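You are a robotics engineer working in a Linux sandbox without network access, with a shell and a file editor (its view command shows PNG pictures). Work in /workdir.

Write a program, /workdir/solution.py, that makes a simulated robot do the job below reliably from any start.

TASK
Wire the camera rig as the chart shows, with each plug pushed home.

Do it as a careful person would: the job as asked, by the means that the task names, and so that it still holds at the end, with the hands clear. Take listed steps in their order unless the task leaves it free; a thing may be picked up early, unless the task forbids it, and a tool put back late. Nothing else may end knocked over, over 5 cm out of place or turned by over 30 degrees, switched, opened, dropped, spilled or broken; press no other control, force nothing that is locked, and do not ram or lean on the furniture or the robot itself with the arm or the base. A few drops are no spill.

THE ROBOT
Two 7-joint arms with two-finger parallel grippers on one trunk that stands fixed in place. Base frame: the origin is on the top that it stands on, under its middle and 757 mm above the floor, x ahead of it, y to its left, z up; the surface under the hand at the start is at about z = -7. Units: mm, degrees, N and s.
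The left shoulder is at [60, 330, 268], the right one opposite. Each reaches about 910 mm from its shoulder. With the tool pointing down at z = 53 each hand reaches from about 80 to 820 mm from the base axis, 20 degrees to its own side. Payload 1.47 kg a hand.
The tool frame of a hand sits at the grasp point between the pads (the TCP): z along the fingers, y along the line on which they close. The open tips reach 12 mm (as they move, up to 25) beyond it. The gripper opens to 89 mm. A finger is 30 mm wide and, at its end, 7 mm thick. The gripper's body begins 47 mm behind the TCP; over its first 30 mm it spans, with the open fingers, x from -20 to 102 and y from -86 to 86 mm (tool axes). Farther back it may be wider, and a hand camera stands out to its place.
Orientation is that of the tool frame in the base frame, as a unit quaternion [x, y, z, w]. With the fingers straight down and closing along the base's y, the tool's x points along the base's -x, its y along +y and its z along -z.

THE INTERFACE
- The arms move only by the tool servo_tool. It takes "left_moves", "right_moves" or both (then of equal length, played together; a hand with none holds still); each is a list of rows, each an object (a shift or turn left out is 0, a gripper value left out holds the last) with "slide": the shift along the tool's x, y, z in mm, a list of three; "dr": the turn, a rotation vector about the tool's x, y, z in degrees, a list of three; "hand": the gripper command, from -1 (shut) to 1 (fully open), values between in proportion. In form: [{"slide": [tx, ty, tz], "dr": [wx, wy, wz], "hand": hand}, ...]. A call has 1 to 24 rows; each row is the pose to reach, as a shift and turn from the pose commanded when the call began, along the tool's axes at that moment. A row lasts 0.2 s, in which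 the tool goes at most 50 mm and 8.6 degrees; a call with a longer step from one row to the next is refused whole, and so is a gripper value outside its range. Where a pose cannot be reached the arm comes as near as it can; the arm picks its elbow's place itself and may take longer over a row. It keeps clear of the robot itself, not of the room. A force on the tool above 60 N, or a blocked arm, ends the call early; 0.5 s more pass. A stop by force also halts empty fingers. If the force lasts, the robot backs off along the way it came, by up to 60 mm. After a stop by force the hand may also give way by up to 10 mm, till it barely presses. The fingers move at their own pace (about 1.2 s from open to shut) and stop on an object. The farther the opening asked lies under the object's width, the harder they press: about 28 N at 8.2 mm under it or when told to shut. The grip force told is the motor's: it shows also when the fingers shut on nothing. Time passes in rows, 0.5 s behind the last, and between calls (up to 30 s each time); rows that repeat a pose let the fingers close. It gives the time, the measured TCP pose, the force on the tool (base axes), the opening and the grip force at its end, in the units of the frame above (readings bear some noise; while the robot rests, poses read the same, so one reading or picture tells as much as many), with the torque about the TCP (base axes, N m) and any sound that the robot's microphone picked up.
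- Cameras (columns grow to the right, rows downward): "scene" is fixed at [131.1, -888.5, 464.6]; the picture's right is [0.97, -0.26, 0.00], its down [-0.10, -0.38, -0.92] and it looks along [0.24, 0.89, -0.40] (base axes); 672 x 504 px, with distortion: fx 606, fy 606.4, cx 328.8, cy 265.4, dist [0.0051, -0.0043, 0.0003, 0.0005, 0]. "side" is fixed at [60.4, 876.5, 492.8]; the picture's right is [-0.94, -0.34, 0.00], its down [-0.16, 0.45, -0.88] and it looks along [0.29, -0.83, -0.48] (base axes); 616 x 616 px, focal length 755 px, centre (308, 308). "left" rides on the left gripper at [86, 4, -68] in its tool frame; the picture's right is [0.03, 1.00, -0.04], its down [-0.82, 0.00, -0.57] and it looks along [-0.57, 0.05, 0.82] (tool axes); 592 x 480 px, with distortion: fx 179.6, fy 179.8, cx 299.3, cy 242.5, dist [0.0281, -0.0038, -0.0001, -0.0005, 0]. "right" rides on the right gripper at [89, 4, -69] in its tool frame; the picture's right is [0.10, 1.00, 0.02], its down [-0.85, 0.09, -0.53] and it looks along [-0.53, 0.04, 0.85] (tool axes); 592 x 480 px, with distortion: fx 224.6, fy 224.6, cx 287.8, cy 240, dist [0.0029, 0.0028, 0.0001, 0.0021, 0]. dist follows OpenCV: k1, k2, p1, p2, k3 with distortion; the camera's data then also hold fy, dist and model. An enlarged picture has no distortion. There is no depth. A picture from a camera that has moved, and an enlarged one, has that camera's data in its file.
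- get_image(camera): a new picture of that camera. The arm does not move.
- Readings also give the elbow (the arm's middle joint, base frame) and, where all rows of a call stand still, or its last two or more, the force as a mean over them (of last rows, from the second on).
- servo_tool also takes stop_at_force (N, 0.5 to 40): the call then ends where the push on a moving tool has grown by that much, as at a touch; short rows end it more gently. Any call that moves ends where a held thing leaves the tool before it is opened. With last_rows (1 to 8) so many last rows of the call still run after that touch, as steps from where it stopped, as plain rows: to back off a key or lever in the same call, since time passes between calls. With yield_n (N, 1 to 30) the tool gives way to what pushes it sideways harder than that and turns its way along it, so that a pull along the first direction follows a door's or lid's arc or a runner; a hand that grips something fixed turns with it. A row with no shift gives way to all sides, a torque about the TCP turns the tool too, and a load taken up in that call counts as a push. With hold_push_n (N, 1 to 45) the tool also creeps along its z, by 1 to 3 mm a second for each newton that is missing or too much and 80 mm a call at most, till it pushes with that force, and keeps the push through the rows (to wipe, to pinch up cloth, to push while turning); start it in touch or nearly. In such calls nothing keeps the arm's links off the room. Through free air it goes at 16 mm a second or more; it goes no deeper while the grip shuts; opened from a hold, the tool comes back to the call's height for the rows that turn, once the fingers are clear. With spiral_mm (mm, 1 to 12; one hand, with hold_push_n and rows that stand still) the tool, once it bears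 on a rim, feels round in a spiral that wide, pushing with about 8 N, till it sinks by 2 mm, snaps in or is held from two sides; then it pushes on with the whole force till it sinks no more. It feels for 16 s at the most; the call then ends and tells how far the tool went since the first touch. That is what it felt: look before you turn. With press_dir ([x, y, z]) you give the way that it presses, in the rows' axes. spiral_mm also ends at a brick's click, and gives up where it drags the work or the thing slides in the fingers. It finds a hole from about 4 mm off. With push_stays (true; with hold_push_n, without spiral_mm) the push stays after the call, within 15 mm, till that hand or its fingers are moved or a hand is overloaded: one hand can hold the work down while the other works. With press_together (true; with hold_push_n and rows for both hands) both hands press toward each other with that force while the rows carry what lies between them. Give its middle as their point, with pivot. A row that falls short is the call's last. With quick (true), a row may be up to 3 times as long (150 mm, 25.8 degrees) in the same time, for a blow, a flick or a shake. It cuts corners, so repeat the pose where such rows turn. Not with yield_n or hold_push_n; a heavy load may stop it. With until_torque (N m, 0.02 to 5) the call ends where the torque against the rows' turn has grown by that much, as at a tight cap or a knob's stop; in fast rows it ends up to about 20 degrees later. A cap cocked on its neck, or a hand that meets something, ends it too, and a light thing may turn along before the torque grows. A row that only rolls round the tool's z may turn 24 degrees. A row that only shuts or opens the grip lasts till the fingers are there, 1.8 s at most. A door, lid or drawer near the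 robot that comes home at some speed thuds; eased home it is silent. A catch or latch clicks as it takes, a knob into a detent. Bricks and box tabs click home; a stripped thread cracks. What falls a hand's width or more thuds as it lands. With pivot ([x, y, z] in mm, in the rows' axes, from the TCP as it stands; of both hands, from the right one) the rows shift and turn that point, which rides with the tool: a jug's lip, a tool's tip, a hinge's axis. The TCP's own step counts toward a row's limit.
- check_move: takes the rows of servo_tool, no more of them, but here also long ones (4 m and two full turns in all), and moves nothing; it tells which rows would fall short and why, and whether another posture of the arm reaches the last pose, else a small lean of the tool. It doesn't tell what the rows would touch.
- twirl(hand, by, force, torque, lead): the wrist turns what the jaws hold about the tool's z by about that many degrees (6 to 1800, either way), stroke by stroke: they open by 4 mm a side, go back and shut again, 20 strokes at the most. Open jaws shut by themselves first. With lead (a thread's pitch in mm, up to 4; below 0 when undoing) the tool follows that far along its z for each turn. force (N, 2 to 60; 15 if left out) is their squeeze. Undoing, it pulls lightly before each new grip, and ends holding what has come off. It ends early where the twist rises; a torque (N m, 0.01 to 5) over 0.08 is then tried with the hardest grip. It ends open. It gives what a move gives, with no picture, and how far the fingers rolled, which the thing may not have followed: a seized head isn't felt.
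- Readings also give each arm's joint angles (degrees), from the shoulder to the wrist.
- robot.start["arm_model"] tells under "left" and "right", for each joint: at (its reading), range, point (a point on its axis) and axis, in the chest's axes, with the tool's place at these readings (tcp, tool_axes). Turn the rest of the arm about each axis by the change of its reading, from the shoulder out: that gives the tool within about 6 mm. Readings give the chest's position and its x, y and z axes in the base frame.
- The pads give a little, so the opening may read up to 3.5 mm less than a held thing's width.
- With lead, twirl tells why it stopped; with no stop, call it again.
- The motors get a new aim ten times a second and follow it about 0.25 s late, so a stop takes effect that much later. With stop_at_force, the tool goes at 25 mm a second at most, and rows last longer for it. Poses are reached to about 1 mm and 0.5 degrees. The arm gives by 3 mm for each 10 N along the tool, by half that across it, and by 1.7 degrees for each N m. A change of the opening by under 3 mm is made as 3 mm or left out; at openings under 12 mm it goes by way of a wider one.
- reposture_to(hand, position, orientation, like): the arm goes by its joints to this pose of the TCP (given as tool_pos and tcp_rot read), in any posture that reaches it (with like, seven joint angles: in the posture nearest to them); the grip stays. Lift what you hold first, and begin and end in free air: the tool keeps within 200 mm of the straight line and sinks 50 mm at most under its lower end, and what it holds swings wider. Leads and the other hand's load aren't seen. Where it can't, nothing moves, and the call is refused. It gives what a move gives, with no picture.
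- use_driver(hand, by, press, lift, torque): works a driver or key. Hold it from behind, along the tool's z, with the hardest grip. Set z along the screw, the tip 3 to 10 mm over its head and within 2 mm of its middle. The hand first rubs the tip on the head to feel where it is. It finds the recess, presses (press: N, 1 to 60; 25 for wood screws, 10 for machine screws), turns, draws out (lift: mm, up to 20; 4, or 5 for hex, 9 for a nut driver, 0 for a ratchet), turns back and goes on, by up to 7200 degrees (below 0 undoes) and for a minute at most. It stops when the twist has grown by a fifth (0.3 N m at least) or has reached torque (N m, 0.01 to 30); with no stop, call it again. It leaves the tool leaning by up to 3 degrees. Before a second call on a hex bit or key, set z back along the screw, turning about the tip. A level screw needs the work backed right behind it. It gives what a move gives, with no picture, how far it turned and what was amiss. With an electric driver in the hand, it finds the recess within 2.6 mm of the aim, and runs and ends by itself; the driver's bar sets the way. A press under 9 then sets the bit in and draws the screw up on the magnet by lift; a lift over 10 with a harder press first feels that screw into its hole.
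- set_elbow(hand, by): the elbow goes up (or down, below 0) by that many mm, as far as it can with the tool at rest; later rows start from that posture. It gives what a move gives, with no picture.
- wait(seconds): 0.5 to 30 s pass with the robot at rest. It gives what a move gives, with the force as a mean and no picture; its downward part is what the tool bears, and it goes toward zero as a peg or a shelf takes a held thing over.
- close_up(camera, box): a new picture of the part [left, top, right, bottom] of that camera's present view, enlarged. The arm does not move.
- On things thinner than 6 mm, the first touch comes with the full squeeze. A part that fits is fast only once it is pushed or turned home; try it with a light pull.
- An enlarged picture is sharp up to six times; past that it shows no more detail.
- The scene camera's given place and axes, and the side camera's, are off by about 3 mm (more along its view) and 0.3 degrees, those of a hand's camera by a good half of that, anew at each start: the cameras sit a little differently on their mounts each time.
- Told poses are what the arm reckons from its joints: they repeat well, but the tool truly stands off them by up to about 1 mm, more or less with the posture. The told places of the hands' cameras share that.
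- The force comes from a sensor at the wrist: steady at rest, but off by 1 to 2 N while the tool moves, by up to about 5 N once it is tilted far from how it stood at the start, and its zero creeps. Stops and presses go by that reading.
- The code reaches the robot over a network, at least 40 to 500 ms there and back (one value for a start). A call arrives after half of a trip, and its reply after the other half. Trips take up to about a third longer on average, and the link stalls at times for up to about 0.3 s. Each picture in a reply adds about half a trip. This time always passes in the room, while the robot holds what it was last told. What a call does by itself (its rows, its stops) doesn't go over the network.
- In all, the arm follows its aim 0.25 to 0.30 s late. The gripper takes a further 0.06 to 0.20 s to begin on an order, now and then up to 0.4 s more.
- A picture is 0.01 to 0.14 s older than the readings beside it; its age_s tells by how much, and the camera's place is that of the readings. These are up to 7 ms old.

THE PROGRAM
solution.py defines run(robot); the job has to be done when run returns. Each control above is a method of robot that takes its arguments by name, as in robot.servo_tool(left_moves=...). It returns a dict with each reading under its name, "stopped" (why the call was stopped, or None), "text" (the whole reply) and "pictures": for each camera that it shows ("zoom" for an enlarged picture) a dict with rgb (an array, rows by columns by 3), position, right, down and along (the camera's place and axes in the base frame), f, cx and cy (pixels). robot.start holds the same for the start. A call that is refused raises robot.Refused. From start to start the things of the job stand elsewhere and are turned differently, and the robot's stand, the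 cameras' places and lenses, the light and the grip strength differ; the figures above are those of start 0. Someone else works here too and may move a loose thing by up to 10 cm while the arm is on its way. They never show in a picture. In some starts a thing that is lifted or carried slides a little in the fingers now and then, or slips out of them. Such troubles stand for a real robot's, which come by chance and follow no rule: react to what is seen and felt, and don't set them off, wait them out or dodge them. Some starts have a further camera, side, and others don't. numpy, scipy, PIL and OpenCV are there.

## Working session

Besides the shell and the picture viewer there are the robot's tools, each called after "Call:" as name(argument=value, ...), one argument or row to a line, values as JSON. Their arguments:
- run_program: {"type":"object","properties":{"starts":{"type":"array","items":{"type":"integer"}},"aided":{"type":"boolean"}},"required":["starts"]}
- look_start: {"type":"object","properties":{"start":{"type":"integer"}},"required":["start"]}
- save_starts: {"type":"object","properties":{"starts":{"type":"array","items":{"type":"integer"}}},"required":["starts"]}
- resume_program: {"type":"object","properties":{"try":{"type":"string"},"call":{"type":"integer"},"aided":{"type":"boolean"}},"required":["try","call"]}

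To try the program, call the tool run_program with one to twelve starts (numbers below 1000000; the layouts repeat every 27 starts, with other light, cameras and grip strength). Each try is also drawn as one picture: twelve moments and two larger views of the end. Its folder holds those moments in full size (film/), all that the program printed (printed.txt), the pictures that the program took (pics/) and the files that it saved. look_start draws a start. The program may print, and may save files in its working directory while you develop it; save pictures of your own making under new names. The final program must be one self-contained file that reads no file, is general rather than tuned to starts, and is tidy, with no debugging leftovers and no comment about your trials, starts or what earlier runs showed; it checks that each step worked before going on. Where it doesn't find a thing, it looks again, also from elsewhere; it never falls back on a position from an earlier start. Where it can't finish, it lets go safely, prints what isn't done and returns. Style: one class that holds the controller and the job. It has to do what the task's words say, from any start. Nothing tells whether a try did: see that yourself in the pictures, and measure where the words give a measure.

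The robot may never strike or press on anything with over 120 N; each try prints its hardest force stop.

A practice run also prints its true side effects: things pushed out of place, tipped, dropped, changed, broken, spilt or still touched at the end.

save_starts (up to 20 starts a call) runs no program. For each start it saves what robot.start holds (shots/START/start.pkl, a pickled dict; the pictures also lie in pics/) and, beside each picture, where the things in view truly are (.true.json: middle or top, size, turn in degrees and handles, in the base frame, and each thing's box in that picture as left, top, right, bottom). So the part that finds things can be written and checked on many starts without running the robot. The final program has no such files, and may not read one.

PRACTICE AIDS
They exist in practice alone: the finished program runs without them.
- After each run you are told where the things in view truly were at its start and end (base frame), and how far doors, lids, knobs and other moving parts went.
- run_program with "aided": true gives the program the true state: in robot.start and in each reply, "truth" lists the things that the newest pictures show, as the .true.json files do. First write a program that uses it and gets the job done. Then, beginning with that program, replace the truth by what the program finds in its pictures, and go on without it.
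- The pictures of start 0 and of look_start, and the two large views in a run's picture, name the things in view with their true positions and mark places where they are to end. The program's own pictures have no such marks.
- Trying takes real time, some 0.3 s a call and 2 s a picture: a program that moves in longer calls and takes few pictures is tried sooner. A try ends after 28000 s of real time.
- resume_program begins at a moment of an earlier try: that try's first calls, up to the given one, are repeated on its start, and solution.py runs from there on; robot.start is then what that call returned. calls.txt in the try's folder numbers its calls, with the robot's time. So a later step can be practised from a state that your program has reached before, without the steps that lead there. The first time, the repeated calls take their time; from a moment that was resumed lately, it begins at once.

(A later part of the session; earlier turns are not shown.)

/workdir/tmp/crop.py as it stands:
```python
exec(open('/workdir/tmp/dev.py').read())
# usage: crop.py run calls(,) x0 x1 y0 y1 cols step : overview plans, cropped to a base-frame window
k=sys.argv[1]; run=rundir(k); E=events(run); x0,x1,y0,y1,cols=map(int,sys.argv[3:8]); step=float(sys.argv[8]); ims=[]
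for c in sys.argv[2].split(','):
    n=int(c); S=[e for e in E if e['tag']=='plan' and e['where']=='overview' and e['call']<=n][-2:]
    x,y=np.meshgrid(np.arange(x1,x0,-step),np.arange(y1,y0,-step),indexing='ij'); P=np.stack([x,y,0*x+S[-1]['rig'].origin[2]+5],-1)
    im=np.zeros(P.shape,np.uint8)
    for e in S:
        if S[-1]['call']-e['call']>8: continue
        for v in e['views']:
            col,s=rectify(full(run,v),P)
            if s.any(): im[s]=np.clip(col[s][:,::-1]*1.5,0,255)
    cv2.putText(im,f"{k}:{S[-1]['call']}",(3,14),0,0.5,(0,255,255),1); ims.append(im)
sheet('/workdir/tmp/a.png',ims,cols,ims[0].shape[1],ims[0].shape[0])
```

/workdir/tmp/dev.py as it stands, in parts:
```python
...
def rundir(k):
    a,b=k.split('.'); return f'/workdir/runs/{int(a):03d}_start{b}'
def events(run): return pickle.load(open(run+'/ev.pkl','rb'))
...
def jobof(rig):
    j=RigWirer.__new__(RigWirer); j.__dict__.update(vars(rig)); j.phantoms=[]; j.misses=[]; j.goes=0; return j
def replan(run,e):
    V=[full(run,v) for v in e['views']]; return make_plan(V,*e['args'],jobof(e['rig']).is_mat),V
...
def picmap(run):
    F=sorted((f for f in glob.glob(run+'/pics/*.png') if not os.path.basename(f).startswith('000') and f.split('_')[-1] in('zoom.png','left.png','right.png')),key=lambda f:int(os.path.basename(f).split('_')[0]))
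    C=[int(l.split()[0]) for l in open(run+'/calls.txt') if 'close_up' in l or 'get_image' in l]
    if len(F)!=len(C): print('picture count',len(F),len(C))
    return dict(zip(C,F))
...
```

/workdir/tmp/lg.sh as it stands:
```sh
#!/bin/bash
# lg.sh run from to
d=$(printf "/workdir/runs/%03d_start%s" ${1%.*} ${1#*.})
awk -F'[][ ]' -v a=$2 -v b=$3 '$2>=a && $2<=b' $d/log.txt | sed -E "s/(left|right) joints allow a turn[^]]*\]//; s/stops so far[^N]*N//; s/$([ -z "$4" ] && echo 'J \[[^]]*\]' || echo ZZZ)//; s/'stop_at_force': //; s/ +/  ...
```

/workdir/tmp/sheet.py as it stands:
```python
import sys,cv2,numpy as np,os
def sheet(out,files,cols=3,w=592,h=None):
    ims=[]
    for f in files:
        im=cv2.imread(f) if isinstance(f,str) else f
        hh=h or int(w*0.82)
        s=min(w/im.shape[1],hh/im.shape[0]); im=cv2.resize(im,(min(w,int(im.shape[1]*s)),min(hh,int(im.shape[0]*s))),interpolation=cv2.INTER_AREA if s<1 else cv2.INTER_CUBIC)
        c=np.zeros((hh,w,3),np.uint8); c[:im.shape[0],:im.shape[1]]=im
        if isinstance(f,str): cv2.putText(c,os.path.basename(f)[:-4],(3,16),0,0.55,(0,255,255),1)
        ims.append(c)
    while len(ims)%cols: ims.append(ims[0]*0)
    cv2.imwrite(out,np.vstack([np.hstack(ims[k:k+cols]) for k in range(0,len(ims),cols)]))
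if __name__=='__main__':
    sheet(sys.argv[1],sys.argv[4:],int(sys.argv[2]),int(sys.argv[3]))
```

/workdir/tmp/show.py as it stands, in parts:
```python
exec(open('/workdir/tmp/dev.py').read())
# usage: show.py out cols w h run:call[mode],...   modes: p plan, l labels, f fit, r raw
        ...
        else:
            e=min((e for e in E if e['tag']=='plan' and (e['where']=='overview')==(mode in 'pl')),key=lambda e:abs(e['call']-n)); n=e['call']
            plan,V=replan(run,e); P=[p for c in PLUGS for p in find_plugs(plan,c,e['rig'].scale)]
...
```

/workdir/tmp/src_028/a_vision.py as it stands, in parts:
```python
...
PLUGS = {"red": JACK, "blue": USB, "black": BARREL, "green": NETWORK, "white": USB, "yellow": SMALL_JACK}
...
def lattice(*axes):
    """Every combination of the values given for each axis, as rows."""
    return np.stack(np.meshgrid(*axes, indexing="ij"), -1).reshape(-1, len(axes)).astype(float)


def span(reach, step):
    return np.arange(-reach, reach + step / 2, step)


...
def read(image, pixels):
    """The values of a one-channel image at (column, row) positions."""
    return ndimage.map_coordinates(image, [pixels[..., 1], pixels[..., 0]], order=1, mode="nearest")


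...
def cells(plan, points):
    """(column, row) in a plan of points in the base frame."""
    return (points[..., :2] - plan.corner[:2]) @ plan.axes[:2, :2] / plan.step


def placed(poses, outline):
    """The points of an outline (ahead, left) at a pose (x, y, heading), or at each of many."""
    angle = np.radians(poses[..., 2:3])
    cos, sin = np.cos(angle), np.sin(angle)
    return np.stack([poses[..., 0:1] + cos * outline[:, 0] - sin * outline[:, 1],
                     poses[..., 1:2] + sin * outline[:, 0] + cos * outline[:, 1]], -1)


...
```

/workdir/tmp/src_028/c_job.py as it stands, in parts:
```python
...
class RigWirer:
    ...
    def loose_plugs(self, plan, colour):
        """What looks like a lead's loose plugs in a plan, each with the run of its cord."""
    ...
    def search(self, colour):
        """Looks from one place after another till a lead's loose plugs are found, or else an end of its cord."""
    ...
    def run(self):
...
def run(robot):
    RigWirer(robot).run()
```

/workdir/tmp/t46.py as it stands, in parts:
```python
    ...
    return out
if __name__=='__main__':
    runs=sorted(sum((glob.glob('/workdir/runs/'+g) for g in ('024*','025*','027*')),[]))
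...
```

View /workdir/tmp/a.png

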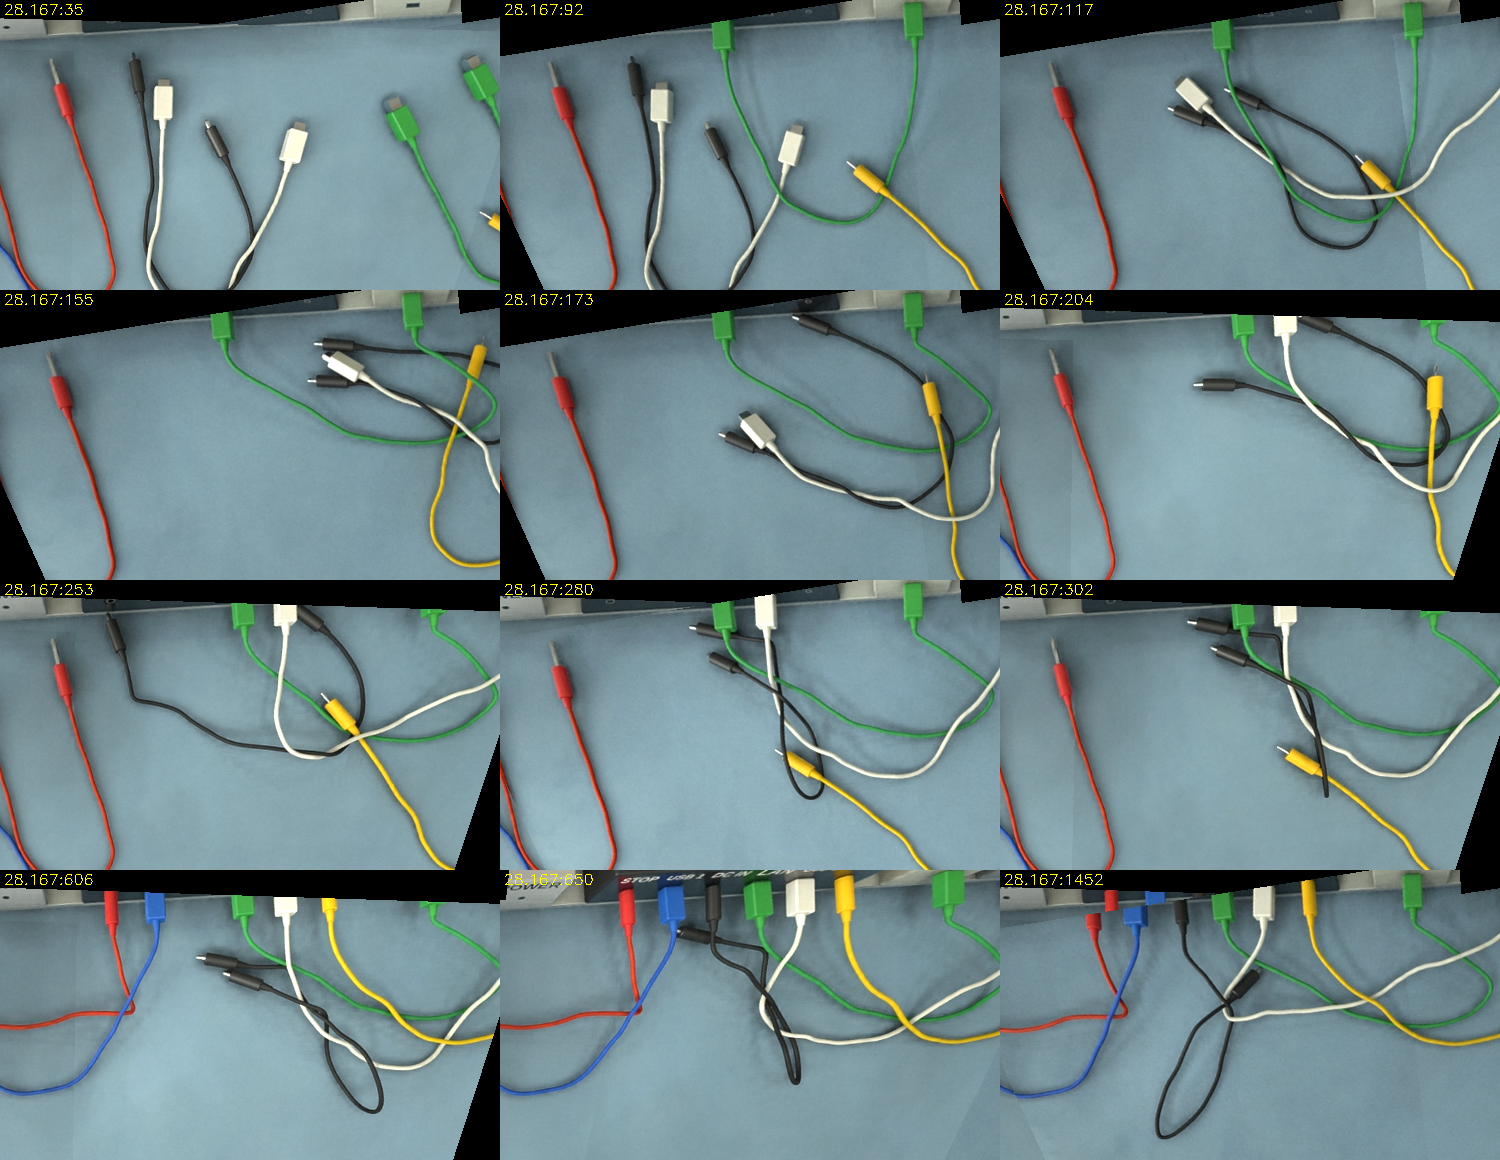

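```bash
cd /workdir && python tmp/crop.py 28.167 35,98 150 330 -60 160 2 0.35 && cp tmp/a.png tmp/b.png; tmp/lg.sh 28.167 640 830 | grep -v free_place | grep -v '   \. [lr] [0-9]* \[' | cut -c1-170 | head -70
```

```text
[640 1328] . l 15 [271.4 40.9 372.7] F [1.2 -0.6 0.0] w 22.7 0.1 
[643 1333] . l 15 [281.4 588.8 281.6] F [0.5 -1.0 0.1] w 22.7 0.1 
[644 1337] . r 15 [274.7 -38.8 372.4] F [0.5 0.7 -0.7] w 22.7 0.0 
[647 1341] . r 15 [282.0 -591.3 279.1] F [-0.1 0.4 -0.3] w 22.7 0.1 
[648 1344] . l 9 [370.2 381.2 373.5] F [1.0 -0.6 0.1] w 22.7 0.1 
[650 1344] < search [{colour=black pose=[ 372. -34.9 -0.7 -155.7 0. 0. ] score=1.07}]
[650 1344] > plug_in [{colour=black pose=[ 372. -34.9 -0.7 -155.7 0. 0. ] score=1.07} {name=POWER colour=black place=[480. 228.6 26.8] filled=False}]
[651 1350] . l 22 [376.4 67.5 199.2] F [1.0 -0.8 0.4] w 22.7 0.0 
[652 1352] . l 7 [379.9 -31.1 142.6] F [0.9 -0.8 0.4] w 22.7 0.1 
[654 1354] . l 3 [347.5 41.4 142.5] F [1.0 -0.8 0.2] w 22.7 0.0 
[655 1354] fit close_look [ 5.3 -3.6 -1.5 6.9 26.4 -14. ] 0.13 true None
[655 1354] < close_look None
[655 1354] < fetch None
[656 1360] . l 22 [360.7 122.6 317.7] F [1.5 -0.5 0.1] w 22.7 0.1 
[657 1362] . l 7 [364.2 150.6 372.2] F [1.0 -0.6 -0.1] w 22.7 0.1 
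[660 1367] . l 13 [281.9 589.1 278.2] F [1.2 -1.0 0.5] w 22.7 0.0 
[661 1370] . r 13 [382.7 -148.3 371.4] F [0.2 0.2 -0.8] w 22.7 0.1 
[664 1375] . r 13 [280.3 -590.2 278.7] F [0.3 0.6 0.0] w 22.7 0.0 
[665 1378] . l 15 [269.3 40.4 373.8] F [1.1 -0.7 0.1] w 22.7 0.0 
[668 1382] . l 15 [279.8 590.6 278.8] F [1.0 -1.0 0.4] w 22.7 0.1 
[669 1386] . r 15 [273.8 -40.1 376.5] F [0.2 0.5 -0.5] w 22.7 0.1 
[671 1386] < search [{colour=black pose=[ 52.9 -11.6 -0.7 -85.1 0. 0. ] score=0.80}]
[671 1386] > plug_in [{colour=black pose=[ 52.9 -11.6 -0.7 -85.1 0. 0. ] score=0.80} {name=POWER colour=black place=[480. 228.6 26.8] filled=False}]
[671 1386] < fetch None
[672 1391] . r 15 [277.1 -589.2 279.1] F [0.8 0.7 -0.3] w 22.7 0.0 
[673 1395] . l 13 [363.1 151.6 373.9] F [1.2 -0.7 0.2] w 22.7 0.1 
[676 1399] . l 12 [279.0 590.9 281.4] F [1.0 -0.9 0.5] w 22.7 0.1 
[677 1403] . r 13 [380.4 -151.4 372.2] F [0.1 0.8 0.0] w 22.7 0.1 
[680 1407] . r 13 [282.4 -588.4 279.6] F [0.1 0.7 -0.2] w 22.7 0.1 
[681 1411] . l 15 [271.8 38.1 372.5] F [1.4 -0.9 0.4] w 22.7 0.0 
[684 1416] . l 15 [278.0 589.7 275.7] F [1.0 -0.9 0.4] w 22.7 0.1 
[685 1418] . l 1 [279.4 589.8 280.0] F [1.0 -0.7 0.6] w 22.7 0.1 
[686 1422] . r 15 [277.2 -41.5 373.7] F [0.4 0.3 -0.3] w 22.7 0.1 
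[689 1427] . r 15 [280.8 -588.8 280.8] F [0.2 0.7 -0.3] w 22.7 0.0 
[690 1430] . l 9 [369.8 379.3 373.8] F [1.5 -0.9 0.2] w 22.7 0.0 
[692 1430] < search [{colour=black pose=[455.1 44.7 -0.7 76.8 0. 0. ] score=1.06}]
[692 1430] > plug_in [{colour=black pose=[455.1 44.7 -0.7 76.8 0. 0. ] score=1.06} {name=POWER colour=black place=[480. 228.6 26.8] filled=False}]
[693 1433] . l 9 [279.5 590.8 278.9] F [1.1 -1.0 0.6] w 22.7 0.0 
[694 1438] . r 15 [345.7 -43.8 143.4] F [-0.1 0.8 -0.1] w 22.7 0.1 
[695 1438] landing 164 [0. 1.2 0. ] 6.5
[697 1440] . r 1 [345.7 -42.8 143.0] F [0.1 0.6 -0.1] w 14.7 0.1 
[698 1442] . r 6 [348.0 -49.4 40.4] F [0.4 0.7 -0.1] w 14.7 0.1 
[699 1444] . r 9 {4.0} [348.5 -49.4 24.3] F [0.1 0.7 1.7] w 14.7 0.0 stopped in row 9 FORCE
[700 1445] . r 2 [347.4 -50.9 62.4] F [0.3 0.7 -0.2] w 14.7 0.1 
[701 1446] . r 1 [347.4 -50.9 62.4] F [0.2 0.7 -0.1] w 20.8 0.0 
[702 1453] . r 14 {np.float64(6.0)} [347.3 -51.0 223.7] F [0.3 0.6 -0.5] w 20.8 0.1 
[702 1453] < grip False
[702 1453] < fetch None
[703 1458] . r 15 [279.9 -588.5 278.6] F [0.2 0.7 0.0] w 20.8 0.0 
[704 1462] . l 13 [364.7 150.3 373.8] F [1.2 -0.8 0.3] w 22.7 0.1 
[707 1466] . l 13 [282.8 589.1 278.7] F [1.6 -1.2 0.5] w 22.7 0.0 
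[708 1470] . r 13 [381.3 -150.0 371.8] F [0.2 0.7 -0.2] w 20.8 0.1 
[711 1475] . r 13 [282.5 -590.3 278.5] F [0.4 0.9 -0.1] w 20.8 0.1 
[712 1479] . l 15 [272.3 42.0 372.4] F [1.5 -0.8 0.4] w 22.7 0.1 
[715 1484] . l 15 [279.7 587.3 280.4] F [1.2 -0.9 0.7] w 22.7 0.2 
[716 1489] . r 15 [275.5 -40.9 372.8] F [0.5 0.8 -0.5] w 20.8 0.1 
[719 1494] . r 15 [280.0 -588.7 279.8] F [0.2 0.4 -0.2] w 20.8 0.2 
[720 1497] . l 9 [371.0 380.6 372.5] F [1.4 -1.0 0.1] w 22.7 0.1 
[722 1497] < search [{colour=black pose=[ 322.3 -52.8 -0.7 -157.2 0. 0. ] score=1.04}]
[722 1497] > plug_in [{colour=black pose=[ 322.3 -52.8 -0.7 -157.2 0. 0. ] score=1.04} {name=POWER colour=black place=[480. 228.6 26.8] filled=False}]
[723 1503] . l 22 [339.0 54.6 198.8] F [1.2 -0.8 0.6] w 22.7 0.1 
[724 1505] . l 7 [330.7 -49.8 143.0] F [1.5 -1.1 0.6] w 22.7 0.1 
[726 1506] . l 3 [299.9 25.1 143.2] F [1.4 -0.7 0.5] w 22.7 0.1 
[727 1506] fit close_look [-10.9 -0.3 7.1 -3.3 -16.2 -16.7] 0.17 true None
[727 1506] < close_look None
[727 1506] < fetch None
[728 1512] . l 22 [348.7 119.1 317.6] F [1.3 -0.8 0.4] w 22.7 0.1 
[729 1514] . l 7 [364.6 149.8 372.4] F [1.3 -1.0 0.3] w 22.7 0.1 
[732 1518] . l 13 [279.7 588.4 279.3] F [1.4 -1.1 0.5] w 22.7 0.1 
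[733 1522] . r 13 [383.7 -151.4 374.9] F [0.0 0.7 -0.3] w 20.8 0.0 
```

View /workdir/tmp/b.png

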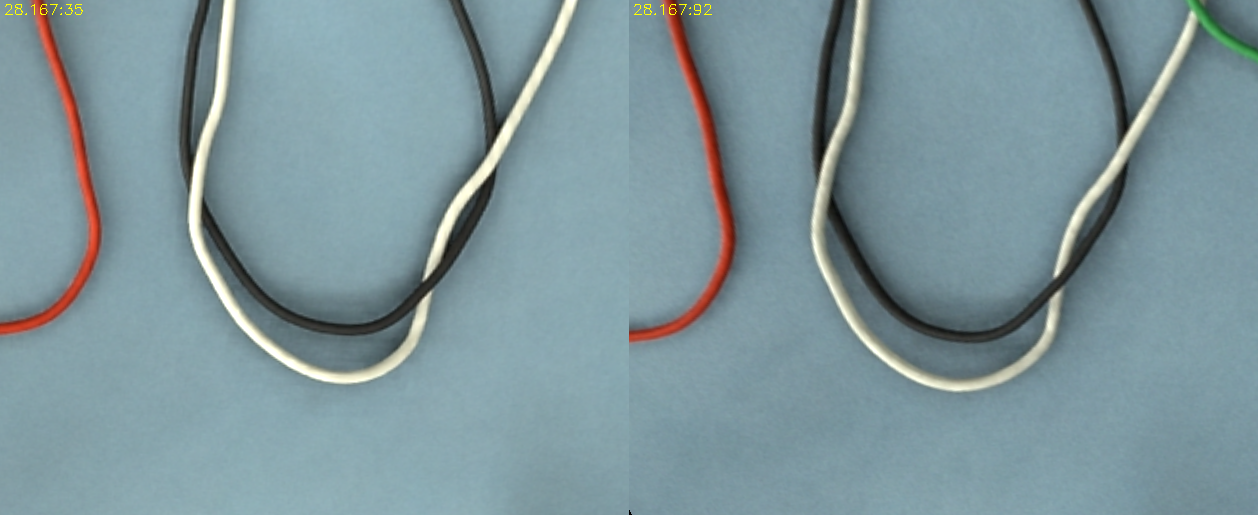

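```bash
cd /workdir && tmp/lg.sh 28.167 1495 1600 | grep -v free_place | grep -v 'search\|plug_in' | sed -E 's/ roll=.*//' | cut -c1-150 | awk 'NR<22 || NR>52' | head -70; python tmp/crop.py 28.167 1490,1560,1585,1770,1990,2010 230 520 -140 280 3 1.0
```

```text
[1495 3086] . l 3 [323.5 39.2 142.7] F [1.0 -0.3 0.3] w 19.5 0.1 
[1496 3086] fit close_look [-4.8 -0.1 6.2 0.8 -7.3 21.3] 0.59 true None
[1496 3086] < close_look {colour=black pose=[388.3 81.7 5.5 -51.6 -7.3 0. ]}
[1496 3086] landing 131 [ 0. -1.2 0. ] 6.5
[1498 3087] . l 1 [324.0 39.3 142.9] F [0.9 -0.4 0.3] w 19.5 0.0 
[1499 3089] . l 6 [383.0 86.2 46.5] F [0.6 -0.7 0.5] w 19.5 0.1 
[1500 3091] . l 9 {4.0} [383.0 85.3 24.7] F [1.9 -0.8 1.5] w 19.5 0.6 
[1501 3092] . l 1 [383.6 86.0 24.4] F [2.7 -1.0 2.0] w 12.0 27.9 
[1501 3092] < grip True
[1501 3092] < fetch {hand=left grip=[384.2 87. 24.2 -51.6 -7.3 0. ] part=body direct=True
[1502 3102] . l 13 {10.0} [390.7 222.8 47.1] F [1.7 -2.0 0.6] w 12.0 28.1 
[1502 3102] < carry True
[1503 3102] fit look_in_hand [-0.9 -0.1 -0. 0. 5.5 -0.1] 0.98 true None
[1503 3102] < look_in_hand {tip=[ 32.4 -0.1 -15.6] pitch=5.50}
[1504 3104] . l 6 {10.0} [442.5 226.4 45.4] F [1.2 -0.5 0.2] w 12.0 28.2 
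[1505 3106] . l 13 {4.0} [446.7 226.9 45.7] F [0.5 -0.5 0.2] w 12.0 27.7 stopped in row 7 FORCE
[1506 3118] . l 3 {'hold_push_n': 6.0 'spiral_mm': 4} [451.1 227.0 45.2] F [0.5 -0.3 -0.2] w 12.0 28.3 went: [4.6 0.2 -0.6] stopped in row 3 it sank a
[1507 3118] . l 1 [451.1 227.5 44.5] F [-5.8 0.5 2.4] w 12.0 27.9 
[1508 3119] . l 1 [451.3 227.4 44.6] F [-9.9 0.4 0.5] w 12.0 27.9 
[1509 3120] . l 1 [451.9 227.1 43.9] F [-14.4 0.5 2.1] w 12.0 28.0 
[1510 3121] . l 1 [453.7 227.3 43.1] F [-16.0 0.1 1.0] w 12.0 27.8 
[1541 3150] . l 16 {10.0} [391.4 232.7 37.4] F [2.3 -3.3 1.5] w 12.0 28.1 
[1542 3150] fit look_in_hand [-12.1 -0.2 -1. 0.1 8.9 -0. ] 0.81 true None
[1542 3150] < look_in_hand None
[1543 3152] . l 6 {10.0} [390.4 214.0 53.3] F [1.1 -0.1 -0.1] w 12.0 27.8 
[1544 3152] fit look_in_hand [-11.6 0.1 -0.9 0.1 9.2 -0. ] 0.95 true None
[1544 3152] < look_in_hand None
[1545 3154] . l 4 {10.0} [391.3 222.3 46.6] F [1.4 -1.4 0.5] w 12.0 28.1 
[1545 3154] < insert False
[1545 3154] > lay_down [left [302.8 95.5 19. 4.1 0. 0. ] [383.6 86. 24.4 -52. -7.1 -0.1]]
[1546 3164] . l 13 {10.0} [302.9 96.4 32.6] F [1.8 -0.9 2.3] w 12.0 27.9 
[1546 3164] < carry True
[1547 3165] . l 0 {'by': -35.89999999999998} [302.8 96.5 32.7] F [1.8 -0.7 2.0] w 12.0 28.4 
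[1548 3166] . l 4 {10.0} [303.7 96.0 25.8] F [2.0 -0.2 2.0] w 12.0 27.6 stopped in row 4 FORCE
[1549 3168] . l 1 [302.6 96.0 26.0] F [1.2 -0.3 -0.1] w 38.1 0.0 
[1550 3176] . l 17 {np.float64(6.0)} [301.5 96.4 222.8] F [1.1 -0.3 0.1] w 38.1 0.1 
[1551 3178] . l 5 [363.3 150.4 373.9] F [1.1 -0.2 -0.3] w 38.1 0.0 
[1552 3179] . l 2 [363.4 150.3 373.5] F [1.3 -0.2 -0.3] w 38.1 0.1 
[1553 3182] . l 0 [363.8 150.1 373.0] F [1.3 -0.3 -0.1] w 38.1 0.0 
[1554 3182] . l 1 [363.9 150.2 373.1] F [1.4 -0.2 0.0] w 38.1 0.1 
[1557 3187] . l 13 [279.4 588.6 281.1] F [1.3 -0.5 0.0] w 38.1 0.1 
[1558 3190] . r 13 [381.6 -149.0 372.6] F [0.3 0.7 -0.4] w 19.5 0.1 
[1561 3195] . r 13 [280.9 -589.5 278.8] F [0.9 0.5 -0.7] w 19.5 0.1 
[1562 3199] . l 13 [347.8 122.3 144.1] F [1.2 -0.5 0.3] w 38.1 0.1 
[1564 3201] . l 3 [330.3 200.0 144.3] F [1.2 -0.6 0.1] w 38.1 0.1 
[1565 3201] fit close_look [ -1.9 0.3 0.6 2. 0.5 -43.2] 0.70 true None
[1565 3201] < close_look {colour=black pose=[356.7 123.7 -0.7 17.5 0. 0. ]}
[1565 3201] landing 3 [0. 0. 0.] 9.0
[1567 3202] . l 1 [330.3 200.0 144.2] F [1.4 -0.6 0.2] w 20.8 0.0 
[1568 3204] . l 7 [348.3 119.9 41.0] F [1.8 -0.6 -0.2] w 20.8 0.0 
[1569 3207] . l 9 {4.0} [348.8 120.3 23.6] F [1.5 -0.8 1.3] w 21.1 0.4 stopped in row 9 FORCE
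[1570 3213] . l 1 [348.3 120.5 23.8] F [2.5 -1.1 0.7] w 12.8 27.6 
[1570 3213] < grip True
[1570 3213] < fetch {hand=left grip=[348.1 120.9 19. 17.5 0. 0. ] part=body direct=True
[1571 3214] . l 3 {6.0} [343.1 115.9 27.5] F [3.7 -1.6 0.9] w 12.8 28.2 stopped in row 2 FORCE
[1572 3219] . l 11 {10.0} [363.6 151.4 74.8] F [4.9 -4.8 -1.3] w 12.0 28.2 stopped in row 6 FORCE
[1573 3221] . l 7 {10.0} [374.3 164.1 75.0] F [4.3 -5.6 0.5] w 12.0 27.6 stopped in row 3 FORCE
[1574 3223] . l 7 {10.0} [380.2 177.9 74.6] F [1.2 -0.3 0.4] w 12.0 27.5 stopped in row 3 FORCE
[1574 3223] < carry False
[1574 3223] < insert False
[1574 3223] > lay_down [left [367.2 62.7 19. 8.6 0. 0. ] [343.1 115.9 27.5 17.1 0.8 -0.6]]
[1575 3230] . l 10 {10.0} [367.3 62.3 31.3] F [1.4 -0.1 0.5] w 12.0 27.5 
[1575 3230] < carry True
[1576 3231] . l 4 {10.0} [367.4 62.3 28.3] F [1.0 0.1 1.3] w 12.0 28.0 stopped in row 4 FORCE
[1577 3233] . l 1 [367.4 62.3 28.3] F [1.2 -0.2 0.5] w 38.1 0.0 
[1578 3241] . l 17 {np.float64(6.0)} [367.3 62.1 223.8] F [1.2 -0.4 0.1] w 38.1 0.0 
[1579 3243] . l 5 [365.0 149.4 372.2] F [1.3 -0.3 0.2] w 38.1 0.1 
[1582 3247] . l 13 [280.5 588.9 281.2] F [1.2 -0.5 0.3] w 38.1 0.0 
[1583 3251] . r 13 [382.7 -151.6 372.3] F [0.3 0.6 -0.9] w 19.5 0.0 
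[1586 3256] . r 13 [282.1 -588.6 280.9] F [0.7 0.6 -0.4] w 19.5 0.1 
```

View /workdir/tmp/a.png

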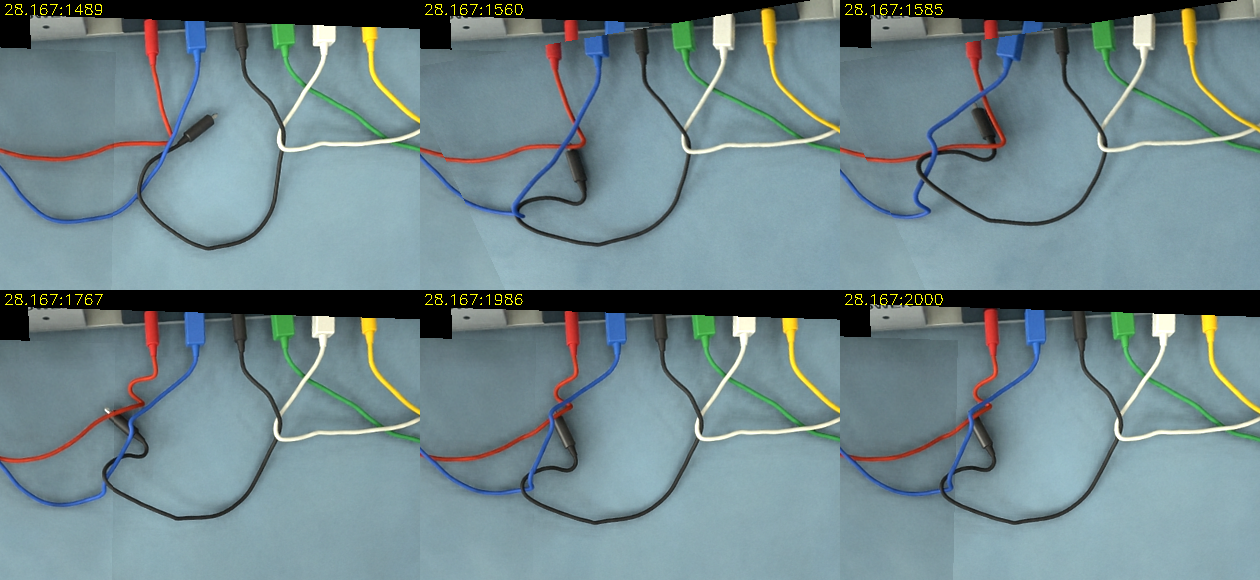

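```bash
cd /workdir && tmp/lg.sh 28.167 1510 1541 | cut -c1-110 | awk 'NR%3==0'; tmp/lg.sh 28.167 1586 2012 | grep -E "search|landing|close_look|grip|hidden|w [0-9.]+ 2[0-9]" | cut -c1-130 | head -70
```

```text
[1512 3123] . l 1 [457.1 227.7 43.2] F [-19.7 0.0 -0.2] w 12.0 28.2 
[1515 3125] . l 1 [461.4 228.0 42.6] F [-27.7 -0.3 1.2] w 12.0 28.1 
[1518 3128] . l 1 [461.4 228.0 42.5] F [-41.0 0.3 4.3] w 12.0 28.2 
[1521 3130] . l 1 [461.4 228.0 42.5] F [-41.5 -0.5 4.4] w 12.0 27.3 
[1524 3132] . l 1 [461.3 228.1 42.5] F [-42.3 0.8 4.6] w 12.0 27.8 
[1527 3136] . l 1 [461.2 228.1 42.7] F [-10.6 0.1 1.5] w 12.0 28.3 
[1530 3138] . l 1 [461.3 228.0 42.5] F [-25.8 -0.2 2.7] w 12.0 28.1 
[1533 3140] . l 1 [461.4 228.0 42.3] F [-41.1 1.3 7.2] w 12.0 27.3 
[1536 3143] . l 1 [461.3 228.1 42.3] F [-36.2 -2.8 -2.5] w 12.0 28.0 
[1539 3145] . l 1 [461.5 228.1 42.1] F [-12.8 -2.7 -0.7] w 12.0 27.7 
[1541 3150] . l 16 {10.0} [391.4 232.7 37.4] F [2.3 -3.3 1.5] w 12.0 28.1 
[1590 3262] fit close_look [ -3.3 0.3 2.6 2.1 -3.6 -43.8] 0.56 true None
[1590 3262] < close_look {colour=black pose=[397.8 136.2 1.9 27.4 -3.6 0. ]}
[1597 3272] < search [{colour=black pose=[397.5 136.2 -0.7 23.5 0. 0. ] score=1.01}]
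[1673 3484] fit close_look [ -3.6 0.1 2.4 1.9 -4.1 -13.2] 0.56 true None
[1673 3484] < close_look {colour=black pose=[397.8 136.3 1.7 27.2 -4.1 0. ]}
[1673 3484] landing 284 [-45. -0. 0.] 9.0
[1679 3493] . l 1 [370.7 122.6 20.4] F [0.7 -0.7 0.0] w 0.0 22.5 
[1681 3503] < grip False
[1704 3545] < search [{colour=black pose=[412.3 151.3 -0.7 45.6 0. 0. ] score=0.87}]
[1709 3556] fit close_look [ -1.1 2.1 2.7 0.1 -0.1 -15.6] 0.43 true None
[1709 3556] < close_look {colour=black pose=[410. 152.1 2. 45.7 -0.1 0. ]}
[1709 3556] landing 393 [-55. -0. 0.] 9.0
[1717 3580] < grip False
[1749 3627] . l 1 [461.9 88.5 47.4] F [0.2 0.3 0.6] w 17.6 28.1 
[1750 3628] . l 1 [461.9 88.5 47.3] F [-6.3 1.1 3.4] w 17.6 27.8 
[1751 3628] . l 1 [462.1 88.4 47.4] F [-10.9 1.2 4.2] w 17.6 28.3 
[1752 3629] . l 1 [462.5 88.7 47.6] F [-13.5 1.6 4.0] w 17.6 27.6 
[1753 3630] . l 1 [463.3 88.6 47.7] F [-18.1 0.9 4.4] w 17.6 28.0 
[1754 3631] . l 1 [464.8 88.7 48.0] F [-18.3 -0.3 2.0] w 17.6 27.6 
[1755 3632] . l 1 [466.1 88.7 48.3] F [-23.6 2.1 5.4] w 17.6 27.6 
[1756 3632] . l 1 [468.0 89.1 48.7] F [-24.0 0.0 2.4] w 17.6 27.6 
[1757 3633] . l 1 [471.0 89.1 49.0] F [-22.9 -0.4 1.4] w 17.6 28.1 
[1758 3634] . l 1 [470.9 89.2 48.9] F [-14.3 -0.5 0.5] w 17.6 27.8 
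[1759 3635] . l 1 [470.9 89.2 48.9] F [-9.0 -0.8 -0.2] w 17.6 28.1 
[1760 3636] . l 1 [471.0 89.0 49.0] F [-5.8 -1.6 -0.6] w 17.6 28.2 
[1779 3675] < search [{colour=black pose=[ 52.7 -16.6 -0.7 -87. 0. 0. ] score=0.85}]
[1803 3723] < search [{colour=black pose=[50.4 8.1 -0.7 85.5 0. 0. ] score=0.78}]
[1827 3769] < search [{colour=black pose=[382.3 152.5 -0.7 46.1 0. 0. ] score=0.80}]
[1832 3778] fit close_look [ -0.8 2.8 0.4 9.1 0.8 -44.7] 0.61 true None
[1832 3778] < close_look {colour=black pose=[386.3 158.2 -0.7 50.4 0. 0. ]}
[1832 3778] landing 238 [-45. -0. 0.] 9.0
[1838 3788] . l 1 [379.9 151.0 19.6] F [0.8 -0.9 0.2] w 0.0 22.6 
[1840 3798] < grip False
[1863 3842] < search [{colour=black pose=[381.3 158.6 -0.7 39.2 0. 0. ] score=0.80}]
[1868 3849] fit close_look [ 0.7 4.2 1.8 10.8 0. -47.3] 0.59 true None
[1868 3849] < close_look {colour=black pose=[385. 165.8 -0.7 47. 0. 0. ]}
[1868 3849] landing 139 [-10. -1.2 0. ] 6.5
[1879 3866] . l 1 [378.8 159.6 23.4] F [1.1 -1.1 1.0] w 6.7 28.0 
[1881 3876] < grip False
[1891 3891] < search [{colour=black pose=[380. 173.7 -0.7 -92.2 0. 0. ] score=0.95}]
[1966 4033] fit close_look [ 0.3 0.5 1. 2.2 0.4 -12. ] 0.65 true None
[1966 4033] < close_look {colour=black pose=[382.5 175.1 -0.7 55.5 0. 0. ]}
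[1966 4033] landing 222 [35. -0. 0.] 9.0
[1973 4048] fit close_look [-1.3 0.6 2.2 1.9 0.6 15.8] 0.46 true None
[1973 4048] < close_look {colour=black pose=[381.9 175.1 -0.7 55.2 0. 0. ]}
[1973 4048] landing 212 [30. 0. 0.] 9.0
[1980 4062] . r 1 [376.6 167.5 22.7] F [1.2 2.7 -0.6] w 1.9 28.5 
[1982 4072] < grip False
[1986 4080] < search [{colour=black pose=[377.7 136.4 -0.7 22.8 0. 0. ] score=1.02}]
[1989 4089] landing 158 [ 0. -1.2 0. ] 6.5
[1996 4104] < grip False
[2000 4113] < search [{colour=black pose=[376.8 139.2 -0.7 25.5 0. 0. ] score=0.96}]
[2004 4123] landing 185 [ 0. -1.2 0. ] 6.5
[2011 4139] < grip False
```

```bash
cd /workdir && cat > tmp/t49.py <<'E'
exec(open('/workdir/tmp/dev.py').read())
from multiprocessing import Pool
def hid(plugs,colour):
    t=0
    for plug in plugs:
        along = cells(plug.plan, placed(plug.cord, lattice(span(2, 1), [0])))
        t=max(t,(read(plug.plan.shares[colour], along) * (1 - read(plug.plan.shares[plug.colour], along))).sum())
    return t
def job(run):
    try: E=events(run)
    except: return None
    S=[e for e in E if e['tag']=='plan' and e['where']=='overview'][:2]
    try: plans=[replan(run,e)[0] for e in S]
    except Exception: return None
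    j=jobof(S[0]['rig'])
    P={c:max((j.loose_plugs(p,c) for p in plans),key=len) for c in PLUGS}
    H={(a,b):hid(P[a],b) for a,b in permutations(PLUGS,2)}
    n=int(run.split('start')[1]); calls=len(open(run+'/calls.txt').readlines())
    return n%27,n,calls,[f'{a[:3]}/{b[:3]} {H[a,b]:.1f} {H[b,a]:.1f}' for a,b in combinations(PLUGS,2) if min(H[a,b],H[b,a])>1.0]
if __name__=='__main__':
    runs=sorted(sum((glob.glob('/workdir/runs/'+g) for g in ('017*','019*','024*','025*','027*','028*')),[]))
    R=sorted(r for r in Pool(2).map(job,runs) if r)
    for L in range(27): print(L,' | '.join(f"{r[1]}({r[2]}) {' '.join(r[3])}" for r in R if r[0]==L))
E
python tmp/t49.py; python tmp/show.py a 3 400 400 28.167:1503f,1542f,1496c
```

```text
0 54(474)  | 81(552)  | 108(464)  | 135(525) 
1 55(467) 
2 56(579) red/blu 3.0 4.4
3 57(408) gre/yel 12.4 3.6
4 58(373) 
5 32(495) bla/whi 8.3 5.1 | 32(1279) bla/whi 8.2 4.4 | 59(711) bla/whi 8.1 5.1 | 86(541) bla/whi 9.2 4.1 | 113(1758) bla/whi 6.6 5.4 | 140(483) bla/whi 7.3 5.7 | 167(2038) bla/whi 7.5 4.9 | 194(808) bla/whi 8.2 4.6 | 221(1304) bla/whi 7.1 5.6
6 33(369)  | 87(723)  | 114(431)  | 141(489) 
7 34(435)  | 88(405) 
8 35(464)  | 89(468) 
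9 36(456)  | 90(508) 
10 37(452) red/bla 3.1 10.5 | 64(476) red/bla 3.1 11.1
11 38(373)  | 92(434) 
12 39(353)  | 93(459) 
13 40(430)  | 94(413)  | 121(451) 
14 41(610) bla/whi 4.4 5.0 | 68(769) bla/whi 4.3 4.6 | 95(710) bla/whi 3.8 5.2 | 122(601) bla/whi 3.7 5.4
15 42(508)  | 69(471) 
16 43(407)  | 70(410) 
17 44(442) bla/whi 13.0 5.5 | 98(540) bla/whi 12.5 5.0 | 125(485) bla/whi 15.0 4.8
18 45(412)  | 99(368) 
19 46(523) red/blu 4.8 4.9 gre/whi 4.1 5.1 | 100(510) red/blu 4.7 4.7 gre/whi 6.3 4.9
20 47(406)  | 101(395) 
21 48(378)  | 102(932)  | 129(618)  | 156(415) 
22 49(461)  | 103(463)  | 130(511) 
23 50(436) bla/whi 3.2 4.9 | 104(432) bla/whi 3.8 4.2 | 131(500) bla/whi 2.4 5.7
24 51(478)  | 51(656)  | 51(901)  | 78(442)  | 105(793)  | 132(435) 
25 52(576)  | 106(422) 
26 53(387) red/bla 2.7 1.0
```

View /workdir/tmp/a.png

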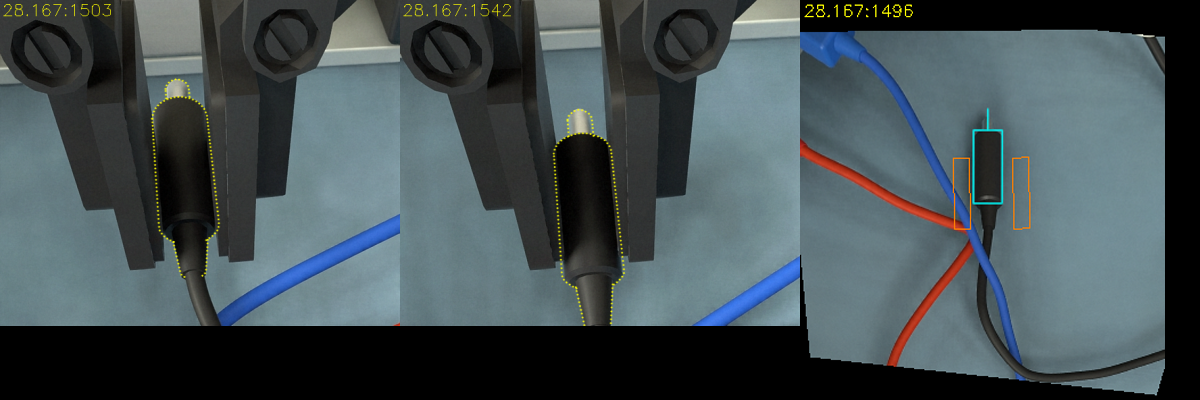

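```bash
cd /workdir && grep -E "^\[150[56] " runs/028_start167/log.txt | cut -c1-420; cat > tmp/t50.py <<'E'
import glob,re,numpy as np
runs=sorted(sum((glob.glob('/workdir/runs/'+g) for g in ('024*','025*','027*','028*')),[]))
n=0
for run in runs:
    try: L=open(run+'/log.txt').read().split('\n')
    except: continue
    colour=None
    for i,l in enumerate(L):
        if '> wire' in l: colour=l.split('[')[-1][:-1]
        if '< look_in_hand {' in l:
            j=next(k for k in range(i,len(L)) if '< push' in L[k]); n+=1
            if 'False' in L[j] and not run.endswith('102'):
                sp=[x for x in L[i:j] if 'spiral' in x]
                P=[np.array(eval(re.search(r'(\[[-0-9., ]+\]) F',x).group(1))) for x in L[i:j] if '   . ' in x]
                F=[np.linalg.norm(eval(re.search(r'F (\[[-0-9., ]+\])',x).group(1))) for x in L[i:j] if '   . ' in x]
                print(run[14:],l.split()[0],colour,l.split('{')[1][:-1],'steps',len(P),'maxF',round(max(F)),(sp[0].split('went')[1][:120] if sp else 'no spiral'))
print(n)
E
python tmp/t50.py
```

```text
[1505 3106]    . l 13 {'stop_at_force': 4.0} [446.7, 226.9, 45.7] F [0.5, -0.5, 0.2] w 12.0 27.7 J [121, -32, -108, 136, -41, 47, -132] stopped in row 7 (left hand): the force on the tool changed by as much as was asked; the commanded pose now li
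[1506 3118]    . l 3 {'hold_push_n': 6.0, 'spiral_mm': 4} [451.1, 227.0, 45.2] F [0.5, -0.3, -0.2] w 12.0 28.3 J [125, -34, -110, 133, -43, 52, -131] the left tool went since the first touch: [4.6, 0.2, -0.6] stopped in row 3 (left hand): it sank and bears again, or is held from two sides; the commanded pose is now th
024_start59 [53 green tip=[ 35.6 -0.9 -20.7] pitch=-4.05 steps 12 maxF 25  since the first touch: [5.0, -0.6, -2.5]
024_start59 [67 green tip=[ 32.3 -0.3 -18.9] pitch=0.32 steps 14 maxF 27 no spiral
024_start59 [223 black tip=[ 33.6 -0.1 -19.4] pitch=-1.51 steps 14 maxF 25  since the first touch: [4.5, 0.0, -1.4]
024_start59 [284 black tip=[ 33.2 -0.2 -17. ] pitch=1.84 steps 36 maxF 45  since the first touch: [3.8, 0.8, -2.5]
024_start68 [142 white tip=[ 35.8 -0.8 -19.6] pitch=-4.10 steps 6 maxF 17  since the first touch: [2.5, -4.3, -2.0]
024_start68 [626 white tip=[ 31.4 0.1 -28.5] pitch=-4.15 steps 3 maxF 6  since the first touch: [-1.2, -0.7, 10.3]
024_start68 [631 white tip=[ 31. 0.4 -28.8] pitch=-4.08 steps 35 maxF 45  since the first touch: [1.1, 0.0, 1.0]
024_start68 [668 white tip=[ 30.3 -0.1 -28.5] pitch=-5.31 steps 3 maxF 7  since the first touch: [-2.7, -8.1, 1.1]
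024_start69 [49 red tip=[ 53.9 0. -20.9] pitch=-2.13 steps 11 maxF 36  since the first touch: [13.3, 1.5, -2.8]
025_start90 [224 white tip=[ 28.3 0.1 -21.7] pitch=-3.62 steps 36 maxF 44  since the first touch: [1.7, 0.9, 0.7] stopped in row 3 (left hand): it sank and bears again, or is held from two sides
025_start92 [194 black tip=[ 33.3 0.1 -20.4] pitch=-1.82 steps 28 maxF 41  since the first touch: [-1.0, 0.2, -2.7]
027_start113 [631 blue tip=[ 32.6 -0. -20.3] pitch=-2.40 steps 10 maxF 22  since the first touch: [2.6, -0.3, -0.2]
027_start113 [1496 black tip=[ 32.2 0. -17.9] pitch=-2.94 steps 14 maxF 28  since the first touch: [2.6, 0.6, -2.0]
027_start113 [1530 black tip=[ 33. -0.1 -17.9] pitch=-1.27 steps 16 maxF 34  since the first touch: [3.2, 0.2, -1.9]
027_start140 [103 white tip=[ 33.3 -0.3 -21. ] pitch=0.91 steps 11 maxF 23  since the first touch: [4.6, 0.0, -0.7]
028_start122 [145 white tip=[ 35.3 -0.8 -19.2] pitch=-3.18 steps 13 maxF 33  since the first touch: [2.3, 1.6, 2.5]
028_start122 [161 white tip=[ 35.1 -0.7 -19.2] pitch=-3.12 steps 3 maxF 2  since the first touch: [26.7, -13.6, 6.1] stopped in row 3 (right hand): it sank and bears again, or is held from two s
028_start122 [167 white tip=[ 37.6 -0.3 -16.4] pitch=6.40 steps 3 maxF 9  since the first touch: [2.7, -4.0, -2.9]
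028_start122 [192 white tip=[ 35.1 -0.9 -17.7] pitch=-1.06 steps 33 maxF 40  since the first touch: [26.1, -4.6, 5.0] stopped in row 3 (right hand): it sank and bears again, or is held from two si
028_start122 [403 red tip=[ 53.7 -0.5 -22.3] pitch=-4.97 steps 35 maxF 45 no spiral
028_start129 [237 black tip=[ 34.2 0.2 -19. ] pitch=2.57 steps 3 maxF 7  since the first touch: [-0.1, 4.9, 6.6]
028_start131 [235 black tip=[ 40.3 0.8 -20.9] pitch=-4.45 steps 3 maxF 3  since the first touch: [43.0, 6.3, -1.1] stopped in row 3 (left hand): it sank and bears again, or is held from two sid
028_start141 [156 white tip=[ 38.3 0. -22.6] pitch=-4.81 steps 19 maxF 42  since the first touch: [1.3, -2.5, -1.6]
028_start167 [1503 black tip=[ 32.4 -0.1 -15.6] pitch=5.50 steps 36 maxF 44  since the first touch: [4.6, 0.2, -0.6] stopped in row 3 (left hand): it sank and bears again, or is held from two side
028_start194 [208 white tip=[ 29.3 0. -21.1] pitch=-0.41 steps 11 maxF 17 no spiral
028_start194 [222 white tip=[ 28.7 -0. -21.6] pitch=-1.31 steps 3 maxF 9  since the first touch: [1.1, -0.1, -0.6]
028_start194 [228 white tip=[ 28.9 -0.1 -18.2] pitch=6.07 steps 21 maxF 50 no spiral
028_start194 [729 white tip=[ 33.6 -0.1 -23.1] pitch=-5.25 steps 35 maxF 49 no spiral
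606
```

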